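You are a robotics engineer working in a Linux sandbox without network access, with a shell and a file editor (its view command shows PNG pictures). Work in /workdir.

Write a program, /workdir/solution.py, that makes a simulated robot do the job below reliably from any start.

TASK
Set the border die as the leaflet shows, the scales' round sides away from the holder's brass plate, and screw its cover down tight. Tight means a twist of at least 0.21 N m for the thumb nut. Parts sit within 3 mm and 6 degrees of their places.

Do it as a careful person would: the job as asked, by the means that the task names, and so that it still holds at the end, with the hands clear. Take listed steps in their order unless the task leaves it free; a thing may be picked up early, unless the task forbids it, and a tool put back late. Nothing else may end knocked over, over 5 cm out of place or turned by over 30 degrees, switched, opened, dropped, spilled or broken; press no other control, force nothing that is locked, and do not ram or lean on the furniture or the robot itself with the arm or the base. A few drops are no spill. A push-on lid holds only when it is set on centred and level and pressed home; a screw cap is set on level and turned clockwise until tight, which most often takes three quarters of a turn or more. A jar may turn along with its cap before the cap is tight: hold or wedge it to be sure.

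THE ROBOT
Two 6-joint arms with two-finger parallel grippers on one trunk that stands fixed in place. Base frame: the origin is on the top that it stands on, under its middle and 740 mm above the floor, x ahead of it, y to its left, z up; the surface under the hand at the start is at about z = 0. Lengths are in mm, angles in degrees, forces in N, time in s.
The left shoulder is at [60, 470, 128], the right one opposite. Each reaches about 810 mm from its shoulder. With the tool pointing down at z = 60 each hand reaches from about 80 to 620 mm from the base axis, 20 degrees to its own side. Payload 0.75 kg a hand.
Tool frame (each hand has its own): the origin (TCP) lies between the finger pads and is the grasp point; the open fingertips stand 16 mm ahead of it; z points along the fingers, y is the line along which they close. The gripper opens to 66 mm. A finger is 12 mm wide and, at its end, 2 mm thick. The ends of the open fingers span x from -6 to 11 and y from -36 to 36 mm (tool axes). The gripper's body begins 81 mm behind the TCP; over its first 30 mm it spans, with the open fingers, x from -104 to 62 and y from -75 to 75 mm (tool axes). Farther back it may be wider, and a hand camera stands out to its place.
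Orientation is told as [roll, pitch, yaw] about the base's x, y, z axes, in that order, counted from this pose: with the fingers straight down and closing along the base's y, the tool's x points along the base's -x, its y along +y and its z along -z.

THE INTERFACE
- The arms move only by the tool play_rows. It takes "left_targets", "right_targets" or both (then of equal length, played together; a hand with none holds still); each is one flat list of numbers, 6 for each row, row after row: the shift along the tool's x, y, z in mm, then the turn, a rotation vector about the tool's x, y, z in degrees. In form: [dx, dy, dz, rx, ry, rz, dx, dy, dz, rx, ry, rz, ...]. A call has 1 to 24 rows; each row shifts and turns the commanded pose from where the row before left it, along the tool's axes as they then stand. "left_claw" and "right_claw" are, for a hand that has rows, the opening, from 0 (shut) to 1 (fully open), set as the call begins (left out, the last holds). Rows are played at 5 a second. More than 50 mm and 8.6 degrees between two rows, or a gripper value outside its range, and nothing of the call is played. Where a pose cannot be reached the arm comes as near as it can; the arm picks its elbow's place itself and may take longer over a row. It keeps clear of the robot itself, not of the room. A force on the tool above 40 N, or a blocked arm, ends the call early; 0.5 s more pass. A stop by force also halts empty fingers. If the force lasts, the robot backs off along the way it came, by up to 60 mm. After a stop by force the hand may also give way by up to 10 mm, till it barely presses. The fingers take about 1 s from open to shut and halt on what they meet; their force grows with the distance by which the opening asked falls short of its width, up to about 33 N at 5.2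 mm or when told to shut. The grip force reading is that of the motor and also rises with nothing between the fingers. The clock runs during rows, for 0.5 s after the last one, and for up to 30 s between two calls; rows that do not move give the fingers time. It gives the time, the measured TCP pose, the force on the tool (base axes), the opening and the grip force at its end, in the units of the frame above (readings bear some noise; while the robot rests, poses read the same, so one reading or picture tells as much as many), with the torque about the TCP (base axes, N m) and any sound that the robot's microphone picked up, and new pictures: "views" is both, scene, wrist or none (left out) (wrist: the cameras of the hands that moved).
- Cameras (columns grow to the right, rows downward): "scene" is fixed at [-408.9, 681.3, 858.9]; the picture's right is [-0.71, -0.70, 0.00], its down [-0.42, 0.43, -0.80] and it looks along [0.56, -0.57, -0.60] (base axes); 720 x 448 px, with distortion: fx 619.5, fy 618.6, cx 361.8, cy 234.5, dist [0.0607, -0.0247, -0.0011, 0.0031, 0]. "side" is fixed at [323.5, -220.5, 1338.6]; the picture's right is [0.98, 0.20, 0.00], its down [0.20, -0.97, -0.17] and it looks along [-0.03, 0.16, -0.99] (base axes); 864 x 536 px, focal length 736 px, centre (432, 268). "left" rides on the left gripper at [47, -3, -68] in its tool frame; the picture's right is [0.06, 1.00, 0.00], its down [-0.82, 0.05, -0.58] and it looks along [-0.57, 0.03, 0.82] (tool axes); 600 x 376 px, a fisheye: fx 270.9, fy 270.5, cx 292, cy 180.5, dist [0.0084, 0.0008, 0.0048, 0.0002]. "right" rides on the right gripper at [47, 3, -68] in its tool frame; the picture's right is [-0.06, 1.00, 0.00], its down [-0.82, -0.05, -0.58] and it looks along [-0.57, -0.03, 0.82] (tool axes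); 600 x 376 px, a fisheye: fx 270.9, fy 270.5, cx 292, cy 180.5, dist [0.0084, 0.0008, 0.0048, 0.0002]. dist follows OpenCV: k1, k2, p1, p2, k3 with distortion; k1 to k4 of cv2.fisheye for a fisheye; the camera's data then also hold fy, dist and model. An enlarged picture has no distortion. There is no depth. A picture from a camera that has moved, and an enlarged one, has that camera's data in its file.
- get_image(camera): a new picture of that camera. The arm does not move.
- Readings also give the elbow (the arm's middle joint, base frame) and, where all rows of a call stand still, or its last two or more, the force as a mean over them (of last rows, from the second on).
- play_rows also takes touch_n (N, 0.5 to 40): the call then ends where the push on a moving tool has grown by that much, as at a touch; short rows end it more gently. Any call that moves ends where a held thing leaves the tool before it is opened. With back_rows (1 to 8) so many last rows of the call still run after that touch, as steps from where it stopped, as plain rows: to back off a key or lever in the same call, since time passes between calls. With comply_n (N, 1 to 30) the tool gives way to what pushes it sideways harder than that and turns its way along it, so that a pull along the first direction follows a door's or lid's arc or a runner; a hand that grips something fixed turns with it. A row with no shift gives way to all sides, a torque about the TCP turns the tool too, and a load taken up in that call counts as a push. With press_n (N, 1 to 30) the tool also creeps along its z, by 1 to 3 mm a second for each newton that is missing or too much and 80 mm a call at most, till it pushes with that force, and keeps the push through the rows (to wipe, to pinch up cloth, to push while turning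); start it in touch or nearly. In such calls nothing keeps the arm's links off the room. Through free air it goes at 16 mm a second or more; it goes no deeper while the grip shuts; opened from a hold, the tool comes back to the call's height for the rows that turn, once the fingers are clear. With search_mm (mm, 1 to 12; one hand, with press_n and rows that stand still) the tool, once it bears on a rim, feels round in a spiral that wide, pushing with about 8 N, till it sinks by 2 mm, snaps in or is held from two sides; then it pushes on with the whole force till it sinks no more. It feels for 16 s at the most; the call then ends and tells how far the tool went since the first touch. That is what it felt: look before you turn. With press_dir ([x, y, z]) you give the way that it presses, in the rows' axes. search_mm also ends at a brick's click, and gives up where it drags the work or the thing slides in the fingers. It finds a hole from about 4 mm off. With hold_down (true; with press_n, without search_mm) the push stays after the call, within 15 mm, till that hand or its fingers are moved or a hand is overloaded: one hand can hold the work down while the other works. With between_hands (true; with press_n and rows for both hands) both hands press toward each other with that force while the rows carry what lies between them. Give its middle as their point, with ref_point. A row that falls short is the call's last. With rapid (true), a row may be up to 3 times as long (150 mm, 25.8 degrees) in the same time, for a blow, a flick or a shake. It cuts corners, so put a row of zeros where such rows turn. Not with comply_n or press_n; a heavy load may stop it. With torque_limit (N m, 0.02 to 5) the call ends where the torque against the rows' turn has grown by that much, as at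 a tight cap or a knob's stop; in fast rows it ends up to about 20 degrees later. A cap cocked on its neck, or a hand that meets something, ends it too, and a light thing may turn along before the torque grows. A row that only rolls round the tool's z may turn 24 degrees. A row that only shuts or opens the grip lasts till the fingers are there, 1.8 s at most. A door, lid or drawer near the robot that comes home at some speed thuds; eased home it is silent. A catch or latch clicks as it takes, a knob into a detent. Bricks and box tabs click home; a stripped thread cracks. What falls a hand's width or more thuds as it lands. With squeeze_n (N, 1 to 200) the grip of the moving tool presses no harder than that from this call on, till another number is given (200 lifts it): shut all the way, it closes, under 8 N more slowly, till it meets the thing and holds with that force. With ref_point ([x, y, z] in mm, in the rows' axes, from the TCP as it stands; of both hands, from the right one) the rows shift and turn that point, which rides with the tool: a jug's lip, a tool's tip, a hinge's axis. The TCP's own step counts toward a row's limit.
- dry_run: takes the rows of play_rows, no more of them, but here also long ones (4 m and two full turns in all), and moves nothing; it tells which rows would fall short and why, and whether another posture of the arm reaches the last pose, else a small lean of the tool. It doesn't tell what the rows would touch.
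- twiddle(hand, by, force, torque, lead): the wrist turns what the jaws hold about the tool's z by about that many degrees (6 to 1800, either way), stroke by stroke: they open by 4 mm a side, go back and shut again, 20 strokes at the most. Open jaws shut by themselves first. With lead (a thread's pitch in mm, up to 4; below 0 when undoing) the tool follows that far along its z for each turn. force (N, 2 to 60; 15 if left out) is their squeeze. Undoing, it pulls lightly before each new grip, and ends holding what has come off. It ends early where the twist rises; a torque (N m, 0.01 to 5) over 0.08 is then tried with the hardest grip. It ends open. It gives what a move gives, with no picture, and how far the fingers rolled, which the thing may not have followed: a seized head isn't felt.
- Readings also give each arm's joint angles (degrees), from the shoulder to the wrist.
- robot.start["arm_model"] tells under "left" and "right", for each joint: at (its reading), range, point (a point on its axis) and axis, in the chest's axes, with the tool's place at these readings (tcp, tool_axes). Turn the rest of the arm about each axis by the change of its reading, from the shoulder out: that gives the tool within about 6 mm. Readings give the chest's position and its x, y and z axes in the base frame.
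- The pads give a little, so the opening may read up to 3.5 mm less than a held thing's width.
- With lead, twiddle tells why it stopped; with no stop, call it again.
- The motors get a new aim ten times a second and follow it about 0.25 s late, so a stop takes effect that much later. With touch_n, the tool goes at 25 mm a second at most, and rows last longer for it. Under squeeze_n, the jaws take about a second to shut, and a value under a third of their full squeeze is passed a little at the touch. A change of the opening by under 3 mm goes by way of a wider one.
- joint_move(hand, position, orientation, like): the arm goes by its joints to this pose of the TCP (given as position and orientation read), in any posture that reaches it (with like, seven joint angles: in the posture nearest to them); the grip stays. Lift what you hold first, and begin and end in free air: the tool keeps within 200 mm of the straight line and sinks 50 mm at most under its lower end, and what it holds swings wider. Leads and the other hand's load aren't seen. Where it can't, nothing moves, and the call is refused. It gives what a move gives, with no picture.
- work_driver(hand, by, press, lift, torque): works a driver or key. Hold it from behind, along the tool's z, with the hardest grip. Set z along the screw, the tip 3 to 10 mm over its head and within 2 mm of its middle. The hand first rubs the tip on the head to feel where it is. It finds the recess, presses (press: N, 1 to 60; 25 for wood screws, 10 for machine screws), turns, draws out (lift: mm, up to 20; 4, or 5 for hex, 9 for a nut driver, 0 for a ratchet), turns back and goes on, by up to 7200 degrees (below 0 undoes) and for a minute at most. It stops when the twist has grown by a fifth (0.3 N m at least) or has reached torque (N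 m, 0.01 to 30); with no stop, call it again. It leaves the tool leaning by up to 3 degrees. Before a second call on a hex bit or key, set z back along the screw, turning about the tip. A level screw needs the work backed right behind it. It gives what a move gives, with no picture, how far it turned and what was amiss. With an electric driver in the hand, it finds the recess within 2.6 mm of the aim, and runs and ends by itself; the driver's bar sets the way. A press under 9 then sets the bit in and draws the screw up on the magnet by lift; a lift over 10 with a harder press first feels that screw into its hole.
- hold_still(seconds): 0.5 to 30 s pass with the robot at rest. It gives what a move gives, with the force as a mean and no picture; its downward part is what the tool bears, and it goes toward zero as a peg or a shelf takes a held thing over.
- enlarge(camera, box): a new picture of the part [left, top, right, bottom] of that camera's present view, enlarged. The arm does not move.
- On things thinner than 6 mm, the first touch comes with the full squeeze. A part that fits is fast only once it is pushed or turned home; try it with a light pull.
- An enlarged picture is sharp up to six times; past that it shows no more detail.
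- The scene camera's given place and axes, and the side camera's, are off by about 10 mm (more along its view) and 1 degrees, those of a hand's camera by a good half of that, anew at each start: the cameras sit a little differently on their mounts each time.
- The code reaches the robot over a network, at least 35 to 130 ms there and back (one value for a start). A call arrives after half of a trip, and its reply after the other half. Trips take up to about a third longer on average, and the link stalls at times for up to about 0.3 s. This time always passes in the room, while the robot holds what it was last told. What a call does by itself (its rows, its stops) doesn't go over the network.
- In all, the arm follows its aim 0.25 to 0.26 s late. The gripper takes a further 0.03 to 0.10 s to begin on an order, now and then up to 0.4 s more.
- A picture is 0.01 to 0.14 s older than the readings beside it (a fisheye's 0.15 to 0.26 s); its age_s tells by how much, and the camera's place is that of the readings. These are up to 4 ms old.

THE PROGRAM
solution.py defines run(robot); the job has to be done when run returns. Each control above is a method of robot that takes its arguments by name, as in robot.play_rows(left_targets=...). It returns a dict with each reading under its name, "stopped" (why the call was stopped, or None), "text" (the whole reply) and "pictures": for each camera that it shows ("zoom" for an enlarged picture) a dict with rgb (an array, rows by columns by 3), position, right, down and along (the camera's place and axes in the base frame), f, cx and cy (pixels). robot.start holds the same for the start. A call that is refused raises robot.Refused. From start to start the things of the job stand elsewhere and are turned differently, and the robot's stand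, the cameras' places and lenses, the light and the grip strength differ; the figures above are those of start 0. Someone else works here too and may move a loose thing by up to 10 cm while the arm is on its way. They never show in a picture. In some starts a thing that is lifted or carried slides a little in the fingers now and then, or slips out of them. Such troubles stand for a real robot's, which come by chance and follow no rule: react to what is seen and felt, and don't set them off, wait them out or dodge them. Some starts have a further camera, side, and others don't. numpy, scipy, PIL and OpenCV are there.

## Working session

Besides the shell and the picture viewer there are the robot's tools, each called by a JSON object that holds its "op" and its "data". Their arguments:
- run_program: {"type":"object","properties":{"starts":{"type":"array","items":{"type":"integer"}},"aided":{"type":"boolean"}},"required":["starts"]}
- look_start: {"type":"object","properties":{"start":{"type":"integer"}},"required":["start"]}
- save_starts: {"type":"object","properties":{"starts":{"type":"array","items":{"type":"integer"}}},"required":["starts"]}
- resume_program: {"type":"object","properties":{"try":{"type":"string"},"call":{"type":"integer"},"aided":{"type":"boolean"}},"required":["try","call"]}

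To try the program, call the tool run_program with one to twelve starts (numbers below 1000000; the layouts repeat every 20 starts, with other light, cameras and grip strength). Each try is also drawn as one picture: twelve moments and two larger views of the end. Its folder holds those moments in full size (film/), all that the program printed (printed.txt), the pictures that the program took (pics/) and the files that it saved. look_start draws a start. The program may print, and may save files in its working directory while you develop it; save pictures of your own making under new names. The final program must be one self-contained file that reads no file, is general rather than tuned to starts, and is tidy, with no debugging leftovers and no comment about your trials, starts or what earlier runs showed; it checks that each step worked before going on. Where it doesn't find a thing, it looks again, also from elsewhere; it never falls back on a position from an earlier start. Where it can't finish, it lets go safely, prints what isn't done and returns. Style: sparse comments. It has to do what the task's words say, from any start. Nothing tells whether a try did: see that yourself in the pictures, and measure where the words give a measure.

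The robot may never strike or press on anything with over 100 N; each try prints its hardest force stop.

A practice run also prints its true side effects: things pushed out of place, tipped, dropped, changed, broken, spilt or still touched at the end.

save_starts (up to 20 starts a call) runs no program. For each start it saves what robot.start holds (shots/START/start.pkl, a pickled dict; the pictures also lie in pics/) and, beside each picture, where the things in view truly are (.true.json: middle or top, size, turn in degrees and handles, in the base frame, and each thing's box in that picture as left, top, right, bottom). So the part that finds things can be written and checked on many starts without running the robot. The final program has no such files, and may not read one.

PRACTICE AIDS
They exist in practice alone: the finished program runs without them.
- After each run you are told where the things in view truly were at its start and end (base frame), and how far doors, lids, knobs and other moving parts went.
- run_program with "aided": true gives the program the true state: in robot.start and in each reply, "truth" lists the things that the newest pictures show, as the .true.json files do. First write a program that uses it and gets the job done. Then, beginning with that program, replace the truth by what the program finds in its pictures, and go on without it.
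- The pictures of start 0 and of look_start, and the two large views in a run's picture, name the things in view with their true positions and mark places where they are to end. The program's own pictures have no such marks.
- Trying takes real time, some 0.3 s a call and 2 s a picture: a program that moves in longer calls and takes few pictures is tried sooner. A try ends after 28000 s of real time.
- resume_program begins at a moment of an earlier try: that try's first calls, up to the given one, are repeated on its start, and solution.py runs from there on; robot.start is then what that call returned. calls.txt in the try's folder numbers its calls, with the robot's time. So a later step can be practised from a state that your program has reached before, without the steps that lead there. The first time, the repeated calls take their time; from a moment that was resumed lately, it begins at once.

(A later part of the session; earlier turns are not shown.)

{"op": "run_program", "data": {"starts": [100,101,103,106,109,111,114,118], "aided": true}}

```text
start 100: the program ran to its end; ended at 1819 s after 654 calls; force stops 0; side effects: none; picture: runs/027_start100/film.png
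truly, at the start (base frame, mm): red scale die middle [186.0, 26.0, 23.0], turned -72.0 degrees; blue ring die middle [269.0, -124.0, 35.0], turned 119.0 degrees; green star die middle [462.0, -205.0, 20.0], turned -91.0 degrees; yellow diamond die middle [296.0, 211.0, 35.0], turned 150.0 degrees; blue ring die middle [243.0, 120.0, 35.0], turned 4.0 degrees; red scale die middle [407.0, 181.0, 35.0], turned 8.0 degrees; slotted cover middle [402.0, 30.0, 25.0], turned -90.0 degrees; thumb nut middle [190.0, 115.0, 13.0], turned 112.0 degrees; thumb nut middle [398.0, -293.0, 13.0], turned -54.0 degrees; die holder middle [294.0, 30.0, 42.0], turned -90.0 degrees; cream work board middle [320.0, 30.0, 10.0], turned -90.0 degrees; border die leaflet middle [576.0, 3.0, 133.0], turned -92.0 degrees; tumbler middle [306.0, -332.0, 29.0], turned -90.0 degrees; tumbler middle [225.0, -332.0, 29.0], turned -90.0 degrees; tumbler middle [306.0, -413.0, 29.0], turned -90.0 degrees; tumbler middle [225.0, -413.0, 29.0], turned -90.0 degrees
truly, at the end (base frame, mm): red scale die middle [186.0, 26.0, 23.0], turned -72.0 degrees; blue ring die middle [267.0, -125.0, 35.0], turned 128.0 degrees; green star die middle [462.0, -205.0, 20.0], turned -91.0 degrees; yellow diamond die middle [296.0, 211.0, 35.0], turned 150.0 degrees; blue ring die middle [243.0, 120.0, 35.0], turned 4.0 degrees; red scale die middle [407.0, 181.0, 35.0], turned 8.0 degrees; slotted cover middle [402.0, 30.0, 25.0], turned -90.0 degrees; thumb nut middle [405.0, 371.0, 13.0], turned -12.0 degrees; thumb nut middle [232.0, -25.0, 25.0], turned -48.0 degrees; tumbler middle [306.0, -413.0, 29.0], turned -90.0 degrees; tumbler middle [225.0, -413.0, 29.0], turned -90.0 degrees; tumbler middle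 [306.0, -494.0, 29.0], turned -90.0 degrees; tumbler middle [306.0, -332.0, 29.0], turned -90.0 degrees; tumbler middle [225.0, -494.0, 29.0], turned -90.0 degrees; tumbler middle [225.0, -332.0, 29.0], turned -90.0 degrees; shipping label middle [343.0, -620.0, 75.0], turned -90.0 degrees

start 101: the program ran to its end; ended at 1655 s after 641 calls; force stops 0; side effects: none; picture: runs/027_start101/film.png
truly, at the start (base frame, mm): red scale die middle [409.0, -186.0, 35.0], turned -35.0 degrees; blue ring die middle [235.0, 105.0, 35.0], turned -129.0 degrees; green star die middle [462.0, -138.0, 17.0], turned -4.0 degrees; yellow diamond die middle [356.0, -45.0, 35.0], turned -68.0 degrees; blue ring die middle [167.0, -68.0, 10.0], turned -91.0 degrees; red scale die middle [317.0, 274.0, 35.0], turned 48.0 degrees; slotted cover middle [402.0, 30.0, 25.0], turned -90.0 degrees; thumb nut middle [416.0, 234.0, 25.0], turned -164.0 degrees; thumb nut middle [230.0, -88.0, 25.0], turned 70.0 degrees; die holder middle [294.0, 30.0, 42.0], turned -90.0 degrees; cream work board middle [320.0, 30.0, 10.0], turned -90.0 degrees; tumbler middle [306.0, -332.0, 29.0], turned -90.0 degrees; tumbler middle [306.0, -413.0, 29.0], turned -90.0 degrees; tumbler middle [225.0, -332.0, 29.0], turned -90.0 degrees; border die leaflet middle [589.0, -4.0, 133.0], turned -95.0 degrees; tumbler middle [225.0, -413.0, 29.0], turned -90.0 degrees
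truly, at the end (base frame, mm): red scale die middle [409.0, -186.0, 35.0], turned -35.0 degrees; blue ring die middle [235.0, 105.0, 35.0], turned -129.0 degrees; green star die middle [463.0, -138.0, 16.0], turned 0.0 degrees; yellow diamond die middle [356.0, -45.0, 35.0], turned -68.0 degrees; blue ring die middle [167.0, -68.0, 10.0], turned -91.0 degrees; red scale die middle [159.0, -2.0, 23.0], turned -150.0 degrees; slotted cover middle [405.0, 31.0, 25.0], turned -92.0 degrees; thumb nut middle [176.0, -133.0, 13.0], turned 105.0 degrees; thumb nut middle [236.0, -87.0, 25.0], turned 69.0 degrees; tumbler middle [306.0, -413.0, 29.0], turned -90.0 degrees; tumbler middle [225.0, -413.0, 29.0], turned -90.0 degrees; tumbler middle [306.0, -494.0, 29.0], turned -90.0 degrees; tumbler middle [306.0, -332.0, 29.0], turned -90.0 degrees; tumbler middle [225.0, -494.0, 29.0], turned -90.0 degrees; tumbler middle [225.0, -332.0, 29.0], turned -90.0 degrees; shipping label middle [343.0, -620.0, 75.0], turned -90.0 degrees

start 103: the program crashed; ended at 440 s after 221 calls; force stops 0; side effects: none; picture: runs/027_start103/film.png
truly, at the start (base frame, mm): red scale die middle [240.0, 91.0, 35.0], turned 53.0 degrees; blue ring die middle [314.0, 256.0, 35.0], turned 58.0 degrees; green star die middle [172.0, -134.0, 23.0], turned 166.0 degrees; yellow diamond die middle [240.0, -6.0, 35.0], turned 19.0 degrees; blue ring die middle [149.0, -57.0, 10.0], turned 12.0 degrees; red scale die middle [412.0, 194.0, 35.0], turned -12.0 degrees; slotted cover middle [402.0, 30.0, 25.0], turned -90.0 degrees; thumb nut middle [182.0, 228.0, 13.0], turned -168.0 degrees; thumb nut middle [247.0, -238.0, 25.0], turned 123.0 degrees; die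 holder middle [294.0, 30.0, 42.0], turned -90.0 degrees; cream work board middle [320.0, 30.0, 10.0], turned -90.0 degrees; tumbler middle [306.0, -332.0, 29.0], turned -90.0 degrees; tumbler middle [225.0, -332.0, 29.0], turned -90.0 degrees; tumbler middle [306.0, -413.0, 29.0], turned -90.0 degrees; tumbler middle [225.0, -413.0, 29.0], turned -90.0 degrees; border die leaflet middle [576.0, -49.0, 133.0], turned -88.0 degrees
truly, at the end (base frame, mm): red scale die middle [240.0, 91.0, 35.0], turned 53.0 degrees; blue ring die middle [314.0, 256.0, 35.0], turned 58.0 degrees; green star die middle [172.0, -134.0, 23.0], turned 166.0 degrees; yellow diamond die middle [240.0, -6.0, 35.0], turned 19.0 degrees; blue ring die middle [149.0, -57.0, 10.0], turned 12.0 degrees; red scale die middle [412.0, 194.0, 35.0], turned -12.0 degrees; slotted cover middle [402.0, 30.0, 25.0], turned -90.0 degrees; thumb nut middle [204.0, 464.0, 13.0], turned -68.0 degrees; thumb nut middle [247.0, -238.0, 25.0], turned 123.0 degrees; border die leaflet middle [576.0, -49.0, 133.0], turned -88.0 degrees; tumbler middle [306.0, -332.0, 29.0], turned -90.0 degrees; unfinished tray middle [375.0, 525.0, 21.0], turned -150.0 degrees; tumbler middle [306.0, -413.0, 29.0], turned -90.0 degrees; tumbler middle [225.0, -332.0, 29.0], turned -90.0 degrees; tumbler middle [225.0, -413.0, 29.0], turned -90.0 degrees; die holder middle [294.0, 30.0, 42.0], turned -90.0 degrees
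Traceback (most recent call last):
  File "solution.py", line 1987, in run
    job.attempt(get)
    ~~~~~~~~~~~^^^^^
  File "solution.py", line 1882, in attempt
    self.survey()
    ~~~~~~~~~~~^^
  File "solution.py", line 1447, in survey
    missing = scene.take_stock(views)
  File "solution.py", line 1136, in take_stock
    self.add_best(views, kind, 0.7 if kind == "nut" else LEAST[kind])
    ~~~~~~~~~~~~~^^^^^^^^^^^^^^^^^^^^^^^^^^^^^^^^^^^^^^^^^^^^^^^^^^^^
  File "solution.py", line 1118, in add_best
    view.found[kind, thorough] = self.find(view, kind, None, thorough)
                                 ~~~~~~~~~^^^^^^^^^^^^^^^^^^^^^^^^^^^^
  File "solution.py", line 1079, in find
    found = list(self.find_dies(view, kind, near) if kind in HUES else self.find_plain(view, kind, near))
  File "solution.py", line 1055, in find_plain
    T, quality, _ = view.fit(shape, view.slide(shape, T, int(3 * scale), others)[1], spread(3, [3, 3, 6]),
                                    ~~~~~~~~~~^^^^^^^^^^^^^^^^^^^^^^^^^^^^^^^^^^
  File "solution.py", line 423, in slide
    _, best, _, at = cv2.minMaxLoc(self.scores(self.samples(shape, T, others), T, span))
                                   ~~~~~~~~~~~^^^^^^^^^^^^^^^^^^^^^^^^^^^^^^^^^^^^^^^^^
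  File "solution.py", line 408, in scores
    return np.zeros((2 * span + 1, 2 * span + 1), np.float32)
           ~~~~~~~~^^^^^^^^^^^^^^^^^^^^^^^^^^^^^^^^^^^^^^^^^^
ValueError: negative dimensions are not allowed

start 106: the program crashed; ended at 384 s after 156 calls; force stops 0; side effects: none; picture: runs/027_start106/film.png
truly, at the start (base frame, mm): red scale die middle [403.0, -180.0, 35.0], turned -68.0 degrees; blue ring die middle [353.0, 76.0, 35.0], turned -176.0 degrees; green star die middle [223.0, -62.0, 35.0], turned 51.0 degrees; yellow diamond die middle [165.0, 159.0, 23.0], turned -156.0 degrees; blue ring die middle [156.0, 94.0, 10.0], turned 96.0 degrees; red scale die middle [211.0, 181.0, 35.0], turned 171.0 degrees; slotted cover middle [402.0, 30.0, 25.0], turned -90.0 degrees; thumb nut middle [351.0, 270.0, 25.0], turned -56.0 degrees; thumb nut middle [243.0, -226.0, 25.0], turned 76.0 degrees; die holder middle [294.0, 30.0, 42.0], turned -90.0 degrees; cream work board middle [320.0, 30.0, 10.0], turned -90.0 degrees; border die leaflet middle [578.0, 50.0, 133.0], turned -91.0 degrees; tumbler middle [306.0, -332.0, 29.0], turned -90.0 degrees; tumbler middle [225.0, -332.0, 29.0], turned -90.0 degrees; tumbler middle [306.0, -413.0, 29.0], turned -90.0 degrees; tumbler middle [225.0, -413.0, 29.0], turned -90.0 degrees
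truly, at the end (base frame, mm): red scale die middle [403.0, -180.0, 35.0], turned -68.0 degrees; blue ring die middle [353.0, 76.0, 35.0], turned -176.0 degrees; green star die middle [223.0, -62.0, 35.0], turned 51.0 degrees; yellow diamond die middle [165.0, 159.0, 23.0], turned -156.0 degrees; blue ring die middle [156.0, 94.0, 10.0], turned 96.0 degrees; red scale die middle [211.0, 181.0, 35.0], turned 171.0 degrees; slotted cover middle [402.0, 30.0, 25.0], turned -90.0 degrees; thumb nut middle [142.0, 287.0, 13.0], turned -153.0 degrees; thumb nut middle [243.0, -226.0, 25.0], turned 76.0 degrees; unfinished tray middle [375.0, 525.0, 21.0], turned -150.0 degrees; tumbler middle [306.0, -413.0, 29.0], turned -90.0 degrees; tumbler middle [225.0, -413.0, 29.0], turned -90.0 degrees; tumbler middle [306.0, -494.0, 29.0], turned -90.0 degrees; tumbler middle [225.0, -494.0, 29.0], turned -90.0 degrees; tumbler middle [306.0, -332.0, 29.0], turned -90.0 degrees; tumbler middle [225.0, -332.0, 29.0], turned -90.0 degrees
Traceback (most recent call last):
  File "solution.py", line 1987, in run
    job.attempt(get)
    ~~~~~~~~~~~^^^^^
  File "solution.py", line 1882, in attempt
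    self.survey()
    ~~~~~~~~~~~^^
  File "solution.py", line 1447, in survey
    missing = scene.take_stock(views)
  File "solution.py", line 1136, in take_stock
    self.add_best(views, kind, 0.7 if kind == "nut" else LEAST[kind])
    ~~~~~~~~~~~~~^^^^^^^^^^^^^^^^^^^^^^^^^^^^^^^^^^^^^^^^^^^^^^^^^^^^
  File "solution.py", line 1118, in add_best
    view.found[kind, thorough] = self.find(view, kind, None, thorough)
                                 ~~~~~~~~~^^^^^^^^^^^^^^^^^^^^^^^^^^^^
  File "solution.py", line 1079, in find
    found = list(self.find_dies(view, kind, near) if kind in HUES else self.find_plain(view, kind, near))
  File "solution.py", line 1055, in find_plain
    T, quality, _ = view.fit(shape, view.slide(shape, T, int(3 * scale), others)[1], spread(3, [3, 3, 6]),
                                    ~~~~~~~~~~^^^^^^^^^^^^^^^^^^^^^^^^^^^^^^^^^^
  File "solution.py", line 423, in slide
    _, best, _, at = cv2.minMaxLoc(self.scores(self.samples(shape, T, others), T, span))
                                   ~~~~~~~~~~~^^^^^^^^^^^^^^^^^^^^^^^^^^^^^^^^^^^^^^^^^
  File "solution.py", line 408, in scores
    return np.zeros((2 * span + 1, 2 * span + 1), np.float32)
           ~~~~~~~~^^^^^^^^^^^^^^^^^^^^^^^^^^^^^^^^^^^^^^^^^^
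ValueError: negative dimensions are not allowed

start 109: the program ran to its end; ended at 1839 s after 696 calls; force stops 2, the hardest at 40 N; side effects: none; picture: runs/027_start109/film.png
truly, at the start (base frame, mm): red scale die middle [320.0, -232.0, 35.0], turned 154.0 degrees; blue ring die middle [176.0, 209.0, 23.0], turned 117.0 degrees; green star die middle [172.0, -93.0, 23.0], turned -132.0 degrees; yellow diamond die middle [428.0, 236.0, 35.0], turned 179.0 degrees; blue ring die middle [464.0, -266.0, 23.0], turned 51.0 degrees; red scale die middle [245.0, 29.0, 35.0], turned 103.0 degrees; slotted cover middle [402.0, 30.0, 25.0], turned -90.0 degrees; thumb nut middle [364.0, 211.0, 25.0], turned -171.0 degrees; thumb nut middle [301.0, -152.0, 25.0], turned -125.0 degrees; tumbler middle [306.0, -332.0, 29.0], turned -90.0 degrees; unfinished tray middle [375.0, 525.0, 21.0], turned -150.0 degrees; tumbler middle [225.0, -332.0, 29.0], turned -90.0 degrees; tumbler middle [306.0, -413.0, 29.0], turned -90.0 degrees; tumbler middle [225.0, -413.0, 29.0], turned -90.0 degrees; tumbler middle [306.0, -494.0, 29.0], turned -90.0 degrees; tumbler middle [225.0, -494.0, 29.0], turned -90.0 degrees
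truly, at the end (base frame, mm): red scale die middle [320.0, -232.0, 35.0], turned 154.0 degrees; blue ring die middle [176.0, 209.0, 23.0], turned 117.0 degrees; green star die middle [328.0, -1.0, 35.0], turned -60.0 degrees; yellow diamond die middle [428.0, 236.0, 35.0], turned 179.0 degrees; blue ring die middle [464.0, -266.0, 23.0], turned 51.0 degrees; red scale die middle [343.0, 60.0, 35.0], turned -119.0 degrees; slotted cover middle [402.0, 29.0, 25.0], turned -90.0 degrees; thumb nut middle [406.0, 134.0, 41.0], turned -36.0 degrees; thumb nut middle [148.0, 31.0, 13.0], turned -56.0 degrees; tumbler middle [306.0, -413.0, 29.0], turned -90.0 degrees; tumbler middle [225.0, -413.0, 29.0], turned -90.0 degrees; tumbler middle [306.0, -494.0, 29.0], turned -90.0 degrees; tumbler middle [306.0, -332.0, 29.0], turned -90.0 degrees; tumbler middle [225.0, -494.0, 29.0], turned -90.0 degrees; tumbler middle [225.0, -332.0, 29.0], turned -90.0 degrees; shipping label middle [343.0, -620.0, 75.0], turned -90.0 degrees

start 111: the program ran to its end; ended at 1275 s after 501 calls; force stops 0; side effects: none; picture: runs/027_start111/film.png
truly, at the start (base frame, mm): red scale die middle [243.0, -57.0, 35.0], turned -20.0 degrees; blue ring die middle [427.0, 272.0, 35.0], turned -25.0 degrees; green star die middle [470.0, -238.0, 10.0], turned 171.0 degrees; yellow diamond die middle [154.0, 138.0, 23.0], turned -165.0 degrees; blue ring die middle [369.0, -296.0, 23.0], turned 61.0 degrees; red scale die middle [209.0, 130.0, 35.0], turned 2.0 degrees; slotted cover middle [402.0, 30.0, 25.0], turned -90.0 degrees; thumb nut middle [156.0, 195.0, 13.0], turned 146.0 degrees; thumb nut middle [181.0, -35.0, 13.0], turned 15.0 degrees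; die holder middle [294.0, 30.0, 42.0], turned -90.0 degrees; cream work board middle [320.0, 30.0, 10.0], turned -90.0 degrees; border die leaflet middle [584.0, -5.0, 133.0], turned -92.0 degrees; tumbler middle [306.0, -332.0, 29.0], turned -90.0 degrees; tumbler middle [225.0, -332.0, 29.0], turned -90.0 degrees; tumbler middle [306.0, -413.0, 29.0], turned -90.0 degrees; tumbler middle [225.0, -413.0, 29.0], turned -90.0 degrees
truly, at the end (base frame, mm): red scale die middle [162.0, -1.0, 23.0], turned 120.0 degrees; blue ring die middle [427.0, 272.0, 35.0], turned -25.0 degrees; green star die middle [470.0, -238.0, 10.0], turned 171.0 degrees; yellow diamond die middle [154.0, 138.0, 23.0], turned -165.0 degrees; blue ring die middle [369.0, -296.0, 23.0], turned 61.0 degrees; red scale die middle [209.0, 130.0, 35.0], turned 2.0 degrees; slotted cover middle [402.0, 30.0, 25.0], turned -90.0 degrees; thumb nut middle [253.0, -117.0, 25.0], turned 22.0 degrees; thumb nut middle [343.0, -117.0, 25.0], turned -1.0 degrees; tumbler middle [306.0, -413.0, 29.0], turned -90.0 degrees; tumbler middle [225.0, -413.0, 29.0], turned -90.0 degrees; tumbler middle [306.0, -494.0, 29.0], turned -90.0 degrees; tumbler middle [306.0, -332.0, 29.0], turned -90.0 degrees; tumbler middle [225.0, -494.0, 29.0], turned -90.0 degrees; tumbler middle [225.0, -332.0, 29.0], turned -90.0 degrees; shipping label middle [343.0, -620.0, 75.0], turned -90.0 degrees

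start 114: the program ran to its end; ended at 2647 s after 827 calls; force stops 0; side effects: none; picture: runs/027_start114/film.png
truly, at the start (base frame, mm): red scale die middle [355.0, 81.0, 35.0], turned 58.0 degrees; blue ring die middle [217.0, 191.0, 35.0], turned -64.0 degrees; green star die middle [461.0, -223.0, 23.0], turned 10.0 degrees; yellow diamond die middle [269.0, 242.0, 35.0], turned 99.0 degrees; blue ring die middle [351.0, 155.0, 35.0], turned 0.0 degrees; red scale die middle [486.0, 267.0, 10.0], turned 6.0 degrees; slotted cover middle [402.0, 30.0, 25.0], turned -90.0 degrees; thumb nut middle [302.0, 178.0, 25.0], turned 23.0 degrees; thumb nut middle [226.0, -179.0, 25.0], turned -166.0 degrees; die holder middle [294.0, 30.0, 42.0], turned -90.0 degrees; cream work board middle [320.0, 30.0, 10.0], turned -90.0 degrees; border die leaflet middle [565.0, 30.0, 133.0], turned -90.0 degrees; tumbler middle [306.0, -332.0, 29.0], turned -90.0 degrees; tumbler middle [225.0, -332.0, 29.0], turned -90.0 degrees; tumbler middle [306.0, -413.0, 29.0], turned -90.0 degrees; tumbler middle [225.0, -413.0, 29.0], turned -90.0 degrees
truly, at the end (base frame, mm): red scale die middle [355.0, 81.0, 35.0], turned 58.0 degrees; blue ring die middle [217.0, 191.0, 35.0], turned -64.0 degrees; green star die middle [461.0, -223.0, 23.0], turned 10.0 degrees; yellow diamond die middle [269.0, 242.0, 35.0], turned 99.0 degrees; blue ring die middle [351.0, 155.0, 35.0], turned 0.0 degrees; red scale die middle [486.0, 267.0, 10.0], turned 6.0 degrees; slotted cover middle [402.0, 30.0, 25.0], turned -90.0 degrees; thumb nut middle [302.0, 178.0, 25.0], turned 23.0 degrees; thumb nut middle [265.0, -101.0, 25.0], turned 83.0 degrees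; tumbler middle [306.0, -413.0, 29.0], turned -90.0 degrees; tumbler middle [225.0, -413.0, 29.0], turned -90.0 degrees; tumbler middle [306.0, -494.0, 29.0], turned -90.0 degrees; tumbler middle [308.0, -332.0, 29.0], turned -90.0 degrees; tumbler middle [225.0, -494.0, 29.0], turned -90.0 degrees; tumbler middle [225.0, -332.0, 29.0], turned -90.0 degrees; shipping label middle [343.0, -620.0, 75.0], turned -90.0 degrees

start 118: the program ran to its end; ended at 2263 s after 796 calls; force stops 0; side effects: none; picture: runs/027_start118/film.png
truly, at the start (base frame, mm): red scale die middle [153.0, 78.0, 23.0], turned -30.0 degrees; blue ring die middle [185.0, 189.0, 23.0], turned -134.0 degrees; green star die middle [240.0, 5.0, 35.0], turned -123.0 degrees; yellow diamond die middle [241.0, 54.0, 35.0], turned 138.0 degrees; blue ring die middle [360.0, -54.0, 35.0], turned -88.0 degrees; red scale die middle [421.0, 178.0, 35.0], turned -48.0 degrees; slotted cover middle [402.0, 30.0, 25.0], turned -90.0 degrees; thumb nut middle [182.0, 271.0, 13.0], turned 103.0 degrees; thumb nut middle [214.0, -91.0, 25.0], turned 147.0 degrees; die holder middle [294.0, 30.0, 42.0], turned -90.0 degrees; cream work board middle [320.0, 30.0, 10.0], turned -90.0 degrees; tumbler middle [306.0, -332.0, 29.0], turned -90.0 degrees; tumbler middle [225.0, -332.0, 29.0], turned -90.0 degrees; border die leaflet middle [576.0, 47.0, 133.0], turned -86.0 degrees; tumbler middle [306.0, -413.0, 29.0], turned -90.0 degrees; tumbler middle [225.0, -413.0, 29.0], turned -90.0 degrees
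truly, at the end (base frame, mm): red scale die middle [153.0, 78.0, 23.0], turned -30.0 degrees; blue ring die middle [185.0, 189.0, 23.0], turned -134.0 degrees; green star die middle [231.0, -1.0, 35.0], turned -180.0 degrees; yellow diamond die middle [241.0, 54.0, 35.0], turned 138.0 degrees; blue ring die middle [360.0, -54.0, 35.0], turned -88.0 degrees; red scale die middle [421.0, 178.0, 35.0], turned -48.0 degrees; slotted cover middle [402.0, 30.0, 25.0], turned -90.0 degrees; thumb nut middle [504.0, 394.0, 13.0], turned 151.0 degrees; thumb nut middle [230.0, -57.0, 25.0], turned 109.0 degrees; tumbler middle [306.0, -413.0, 29.0], turned -90.0 degrees; tumbler middle [225.0, -413.0, 29.0], turned -90.0 degrees; tumbler middle [306.0, -494.0, 29.0], turned -90.0 degrees; tumbler middle [306.0, -332.0, 29.0], turned -90.0 degrees; tumbler middle [225.0, -494.0, 29.0], turned -90.0 degrees; tumbler middle [225.0, -332.0, 29.0], turned -90.0 degrees; shipping label middle [343.0, -620.0, 75.0], turned -90.0 degrees
```

```bash
cd /workdir; for s in 100 101 103 106; do echo "=== $s"; grep -E 'TROUBLE|FETCHED|DROPPED|FAILED|missing|found nut|plan |look |stopped' runs/027_start$s/log.txt | sed 's/the force on the tool changed.*/touch/; s/  */ /g; s/\.[0-9]*\([] ]\)/\1/3g' | awk '!/^plan/ || $0 !~ /True/' | cut -c1-130 | uniq; done
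```

```text
=== 100
found nut 0.93 [194.3 113 12 ] 0 0.0
found nut 0.79 [ 401.81 -294 14] 0 0.0
 look nut 0.7 [ 0.23 -0 1] 0 0.0
FETCHED nut [193.42 114.81 41] [([189.0, 117.0, 42], 0)]
DROPPED nut [374.48 299.47 85]
found nut 0.83 [ 401.35 -293 13] 0 0.0
missing ['nut']
found nut 0.88 [ 401.48 -294 12] 0 0.0
missing ['nut']
found nut 0.88 [ 401.48 -294 12] 0 0.0
missing ['nut']
TROUBLE experiment: part is missing
found nut 0.78 [ 401.8 -293 13 ] 0 0.0
missing ['nut']
found nut 0.88 [ 401.47 -294 12] 0 0.0
found nut 0.64 [ 298.87 -396 13] 0 0.0
 look nut 0.84 [ 0.33 -0 1] 0 0.0
FETCHED nut [ 401.05 -295.14 41] [([397.0, -294.0, 41], 0)]
DROPPED nut [ 299.24 -217.26 71]
found nut 0.8 [ 298.75 -211 26 ] 0 0.0
found nut 0.69 [ 301.36 -484 12] 0 0.0
plan nut right 6.3 0 False [235. 60 12] 0.0
 look nut 0.65 [0.07 0 0] 0 0.0
plan nut right 5.1 0 False [235. 60 12] 0.0
 look nut 0.68 [-0.86 -0 -0] 0 0.0
FETCHED nut [233.91 63.75 53] [([229.0, 66.0, 53], 0)]
DROPPED nut [383.27 281.48 82]
found nut 0.75 [389.34 284 22] 68 164.07
found nut 0.63 [ 301.22 -480 12] 0 0.0
plan nut left 10.57 30 False [235. 0 12] 0.0
 look nut 0.8 [-2. -2 6] 67 163.78
plan nut left 9.32 30 False [235. 0 12] 0.0
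 look nut 0.71 [-3.58 1 -2] 0 0.0
FETCHED nut [231.61 -1.72 48] [([227.0, -1.0, 48], 1)]
DROPPED nut [ 357.7 -182.5 60]
found nut 0.78 [ 371. -185 25] 0 0.0
found nut 0.64 [ 300.91 -484 12] 0 0.0
plan nut right 6.3 0 False [235. 60 12] 0.0
 look nut 0.56 [-1.02 0 2] 0 0.0
plan nut right 5.1 0 False [235. 60 12] 0.0
 look nut 0.79 [-0.05 -0 -0] 0 0.0
FETCHED nut [235.07 61.66 50] [([230.0, 63.0, 50], 0)]
DROPPED nut [230.1 286. 60]
found nut 0.91 [245.88 285 25] 0 0.0
found nut 0.64 [ 254.16 -322 6] 71 89.99
plan nut left 6.3 0 False [235. 0 12] 0.0
 look nut 0.7 [-0.41 0 0 ] 0 0.0
plan nut left 5.1 0 False [235. 0 12] 0.0
 look nut 0.63 [-0.76 0 -1] 0 0.0
FETCHED nut [234.79 -1.8 49] [([230.0, -1.0, 49], 1)]
DROPPED nut [ 341.94 -103.34 95]
found nut 0.67 [ 300.84 -484 13] 0 0.0
found nut 0.66 [ 252.57 -317 12] 71 90.63
TROUBLE no way was found to grip or set the nut part
found nut 0.68 [ 252.64 -317 12] 71 90.24
found nut 0.63 [ 300.89 -484 12] 0 0.0
plan nut right 19.99 45 False [235. 0 12] 0.0
TROUBLE the nut part is not where it was
found nut 0.66 [ 300.83 -484 12] 0 0.0
found nut 0.64 [ 348.94 -107 25] 69 -133.53
plan nut right 11.02 45 False [235. 60 12] 0.0
 look nut 0.77 [0.96 1 1] 69 -125.55
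plan nut right 9.83 45 False [235. 60 12] 0.0
 look nut 0.78 [-0.89 0 -0] 0 0.0
FETCHED nut [234.1 62.83 50] [([230.0, 65.0, 50], 1)]
DROPPED nut [328.61 274.48 107]
found nut 0.84 [345.33 301 23] 180 0.0
missing ['nut']
found nut 0.85 [345.33 301 23] 180 0.0
found nut 0.64 [ 300.93 -484 12] 0 0.0
plan nut left 38.64 135 False [235. -90 26] 90.0
 look nut 0.75 [-2.24 1 2] 180 0.0
plan nut left 37.44 135 False [235. -90 26] 90.0
plan nut right 13.61 45 False [235. -60 12] 0.0
TROUBLE the nut part is not where it was
found nut 0.7 [ 240.44 -101 27] 89 45.27
missing ['nut']
found nut 0.7 [ 240.44 -101 27] 89 45.27
found nut 0.6 [ 301.65 -485 12] 0 0.0
plan nut right 18.01 45 False [235. -60 12] 0.0
 look nut 0.81 [ 0.55 -0 1] 90 45.07
plan nut right 15.97 45 False [235. -60 12] 0.0
 look nut 0.8 [ 1.49 0 -0] 0 0.0
FETCHED nut [236.14 -60.31 51] [([232.0, -59.0, 51], 0)]
=== 101
found nut 0.91 [230.4 -88 25] 0 0.0
found nut 0.91 [417.39 234 24] 0 0.0
plan nut right 6.3 0 False [160. 0 0] 0.0
 look nut 0.6 [-0.1 -0 0 ] 0 0.0
plan nut right 5.1 0 False [160. 0 0] 0.0
 look nut 0.79 [0.53 0 0] 0 0.0
FETCHED nut [160.4 1.54 36] [([160.0, 2.0, 37], 1)]
DROPPED nut [245.66 290.38 81]
found nut 0.91 [253.93 295 25 ] 0 0.0
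found nut 0.9 [417.26 234 24] 0 0.0
plan nut left 6.3 0 False [160. 0 0] 0.0
 look nut 0.76 [0.32 0 0] 0 0.0
plan nut left 5.1 0 False [160. 0 0] 0.0
 look nut 0.8 [-0.4 -0 -0] 0 0.0
FETCHED nut [157.17 -2.2 38] [([157.0, -1.0, 38], 1)]
DROPPED nut [ 216.13 -115.11 99]
found nut 0.9 [417.21 234 24] 0 0.0
found nut 0.89 [ 212.35 -127 25] 0 0.0
plan nut right 6.3 0 False [160. 0 0] 0.0
 look nut 0.71 [ 0.05 -0 -0] 0 0.0
plan nut right 5.1 0 False [160. 0 0] 0.0
 look nut 0.8 [0.4 0 0] 0 0.0
FETCHED nut [160.32 4.87 36] [([159.0, 5.0, 36], 1)]
DROPPED nut [233.5 301.03 106]
found nut 0.91 [417.53 234 24] 0 0.0
found nut 0.68 [ 296.35 -483 12] 0 0.0
plan nut left 6.3 0 False [160. 0 0] 0.0
 look nut 0.79 [-0.59 -0 0] 0 0.0
plan nut left 5.1 0 False [160. 0 0] 0.0
 look nut 0.83 [-0.46 -0 -0] 0 0.0
FETCHED nut [158.9 -2.15 40] [([159.0, -1.0, 40], 0)]
DROPPED nut [ 186.95 -145.15 62]
found nut 0.89 [ 175.81 -131 12] 0 0.0
found nut 0.59 [399.72 -86 19] 88 104.01
TROUBLE no way was found to grip or set the nut part
found nut 0.89 [ 176.15 -132 12] 0 0.0
missing ['nut']
found nut 0.89 [ 176.15 -133 13] 0 0.0
found nut 0.89 [309.83 324 13] 68 85.76
plan nut left 23.62 45 False [340. 180 12] 0.0
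 look nut 0.75 [-0.33 0 1] 68 80.03
plan nut left 19.62 45 False [340. 180 12] 0.0
 look nut 0.69 [0.49 0 0] 0 0.0
FETCHED nut [339.65 180.4 51] [([339.0, 180.0, 51], 1)]
DROPPED nut [371.09 207.98 97]
found nut 0.89 [ 176.1 -132 12 ] 0 0.0
found nut 0.77 [363.84 112 21] 68 -17.69
plan nut right 19.19 45 False [235. -90 12] 0.0
 look nut 0.61 [ 0.59 -0 3] 68 -20.54
plan nut right 18.86 45 False [235. -90 12] 0.0
 [361 stopped: stopped in row 7 (right hand): touch
 [362 stopped: stopped in row 5 (right hand): touch
TROUBLE the fingers met something on the way to a part
found nut 0.89 [ 175.92 -131 12] 0 0.0
found nut 0.79 [363.73 112 22] 68 -17.44
plan nut left 19.28 45 False [ 265. -120 12] 0.0
 look nut 0.93 [1.54 0 4] 69 -23.63
plan nut left 17.89 45 False [ 265. -120 12] 0.0
 [387 stopped: stopped in row 4 (left hand): touch
 [388 stopped: stopped in row 6 (left hand): touch
TROUBLE the fingers met something on the way to a part
found nut 0.89 [ 175.98 -132 12] 0 0.0
found nut 0.8 [363.88 113 21] 68 -17.3
plan nut right 23.13 45 False [235. -90 12] 0.0
 look nut 0.67 [ 0.7 -0 4] 68 -20.89
plan nut right 22.74 30 False [235. -90 12] 0.0
 [414 stopped: stopped in row 2 (right hand): touch
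 [415 stopped: stopped in row 3 (right hand): touch
TROUBLE the fingers met something on the way to a part
found nut 0.89 [ 176.09 -132 12] 0 0.0
found nut 0.76 [363.79 112 21] 68 -17.89
plan nut left 24.56 45 False [ 265. -120 12] 0.0
 look nut 0.93 [ 1.19 -0 5] 69 -23.35
plan nut left 21.35 45 False [ 265. -120 12] 0.0
 look nut 0.63 [-1.14 -1 -0] 0 0.0
FETCHED nut [ 264.58 -124.08 53] [([265.0, -124.0, 53], 0)]
 look red 0.97 [ 0.22 -0 -0] 0 137.99
DROPPED red [250.67 -20.28 66]
found nut 0.9 [ 266.6 -117 25] 0 0.0
found nut 0.89 [ 176.1 -131 12] 0 0.0
 look red 0.92 [ 0.74 -0 0] 0 -63.9
FETCHED red [241.55 -39.71 58 ] [([241.0, -40.0, 59], 1)]
plan nut right 6.3 0 False [160. 60 0] 0.0
 look nut 0.64 [-0.13 -0 0] 0 0.0
plan nut right 5.1 0 False [160. 60 0] 0.0
 look nut 0.7 [0.28 0 0 ] 0 0.0
DROPPED nut [314.84 11.72 103]
found nut 0.88 [ 176.15 -132 12] 0 0.0
found nut 0.79 [337.27 -6 30] 90 90.1
plan nut right 34.73 120 False [235. -90 26] 90.0
 look nut 0.86 [-0.89 0 -1 ] 90 90.05
plan nut right 32.14 120 False [235. -90 26] 90.0
plan nut right 13.35 45 False [235. -90 12] 0.0
 look nut 0.82 [-0.86 0 -2] 89 -0.18
plan nut right 11.99 45 False [235. -90 12] 0.0
 look nut 0.85 [-0.39 0 -0] 0 0.0
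FETCHED nut [234.51 -89.73 51] [([234.0, -89.0, 51], 1)]
=== 103
found nut 0.93 [179.24 229 11] 0 0.0
found nut 0.86 [ 249.57 -236 25] 0 0.0
 look nut 0.84 [ 0.37 -0 1] 0 0.0
FETCHED nut [178.62 228.71 42 ] [([181.0, 228.0, 42], 0)]
DROPPED nut [206.09 305.86 92]
found nut 0.85 [ 249.44 -236 26] 0 0.0
missing ['nut']
found nut 0.89 [ 248.95 -237 23] 0 0.0
found nut 0.82 [196.1 466 8] 71 163.92
plan nut left 34.7 120 False [235. -90 26] 90.0
 look nut 0.97 [ 2.13 -1 6] 69 162.01
plan nut left 35.54 120 False [235. -90 26] 90.0
 look nut 0.87 [-0.07 -0 0] 68 162.24
plan nut left 35.98 120 False [235. -90 26] 90.0
TROUBLE the nut part was not gripped squarely
 [140 stopped: stopped in row 4 (left hand): the arm was blocked (arm near the robot's body); the commanded pose is now the measur
TROUBLE the arm met something on its way
TROUBLE it found no way there; nothing moved
 [144 stopped: stopped in row 2 (left hand): the arm was blocked (arm near the robot's body); the commanded pose is now the measur
TROUBLE it found no way there; nothing moved
 [147 stopped: stopped in row 1 (left hand): the arm was blocked (arm near the robot's body); the commanded pose is now the measur
TROUBLE the arm met something on its way
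TROUBLE it found no way there; nothing moved
FAILED it found no way there; nothing moved
 [151 stopped: stopped in row 2 (left hand): the arm was blocked (arm near the robot's body); the commanded pose is now the measur
plan nut left 41.38 120 False [235. 180 26] 90.0
TROUBLE it found no way there; nothing moved
 [154 stopped: stopped in row 2 (left hand): the arm was blocked (arm near the robot's body); the commanded pose is now the measur
TROUBLE the arm met something on its way
TROUBLE it found no way there; nothing moved
 [158 stopped: stopped in row 2 (left hand): the arm was blocked (arm near the robot's body); the commanded pose is now the measur
TROUBLE it found no way there; nothing moved
 [161 stopped: stopped in row 2 (left hand): the arm was blocked (arm near the robot's body); the commanded pose is now the measur
TROUBLE the arm met something on its way
TROUBLE it found no way there; nothing moved
FAILED it found no way there; nothing moved
 [165 stopped: stopped in row 2 (left hand): the arm was blocked (arm near the robot's body); the commanded pose is now the measur
plan nut left 45.98 120 False [235. -90 26] 90.0
TROUBLE it found no way there; nothing moved
 [168 stopped: stopped in row 2 (left hand): the arm was blocked (arm near the robot's body); the commanded pose is now the measur
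TROUBLE the arm met something on its way
TROUBLE it found no way there; nothing moved
 [172 stopped: stopped in row 3 (left hand): the arm was blocked (arm near the robot's body); the commanded pose is now the measur
TROUBLE it found no way there; nothing moved
 [174 stopped: stopped in row 1 (left hand): the arm was blocked (arm near the robot's body); the commanded pose is now the measur
TROUBLE it found no way there; nothing moved
 [177 stopped: stopped in row 2 (left hand): the arm was blocked (arm near the robot's body); the commanded pose is now the measur
TROUBLE the arm met something on its way
FAILED the arm met something on its way
 [179 stopped: stopped in row 1 (left hand): the arm was blocked (arm near the robot's body); the commanded pose is now the measur
plan nut left 51.38 120 False [235. 180 26] 90.0
TROUBLE it found no way there; nothing moved
 [182 stopped: stopped in row 2 (left hand): the arm was blocked (arm near the robot's body); the commanded pose is now the measur
TROUBLE the arm met something on its way
 [184 stopped: stopped in row 2 (left hand): the arm was blocked (arm near the robot's body); the commanded pose is now the measur
TROUBLE it found no way there; nothing moved
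=== 106
found nut 0.89 [347.87 277 24] 0 0.0
found nut 0.87 [ 246.97 -220 25] 0 0.0
 look nut 0.74 [-0.72 -0 1] 0 0.0
FETCHED nut [346.76 278.32 54] [([351.0, 271.0, 54], 0)]
DROPPED nut [201.33 300.22 86]
found nut 0.89 [ 247.1 -220 25] 0 0.0
found nut 0.81 [139.16 289 13] 180 0.0
plan nut left 43.28 120 False [ 295. -120 26] 90.0
 look nut 0.83 [-3.92 0 0] 180 0.0
plan nut left 42.0 120 False [ 295. -120 26] 90.0
TROUBLE the nut part was not gripped squarely
found nut 0.89 [ 246.83 -220 24] 0 0.0
missing ['nut']
```

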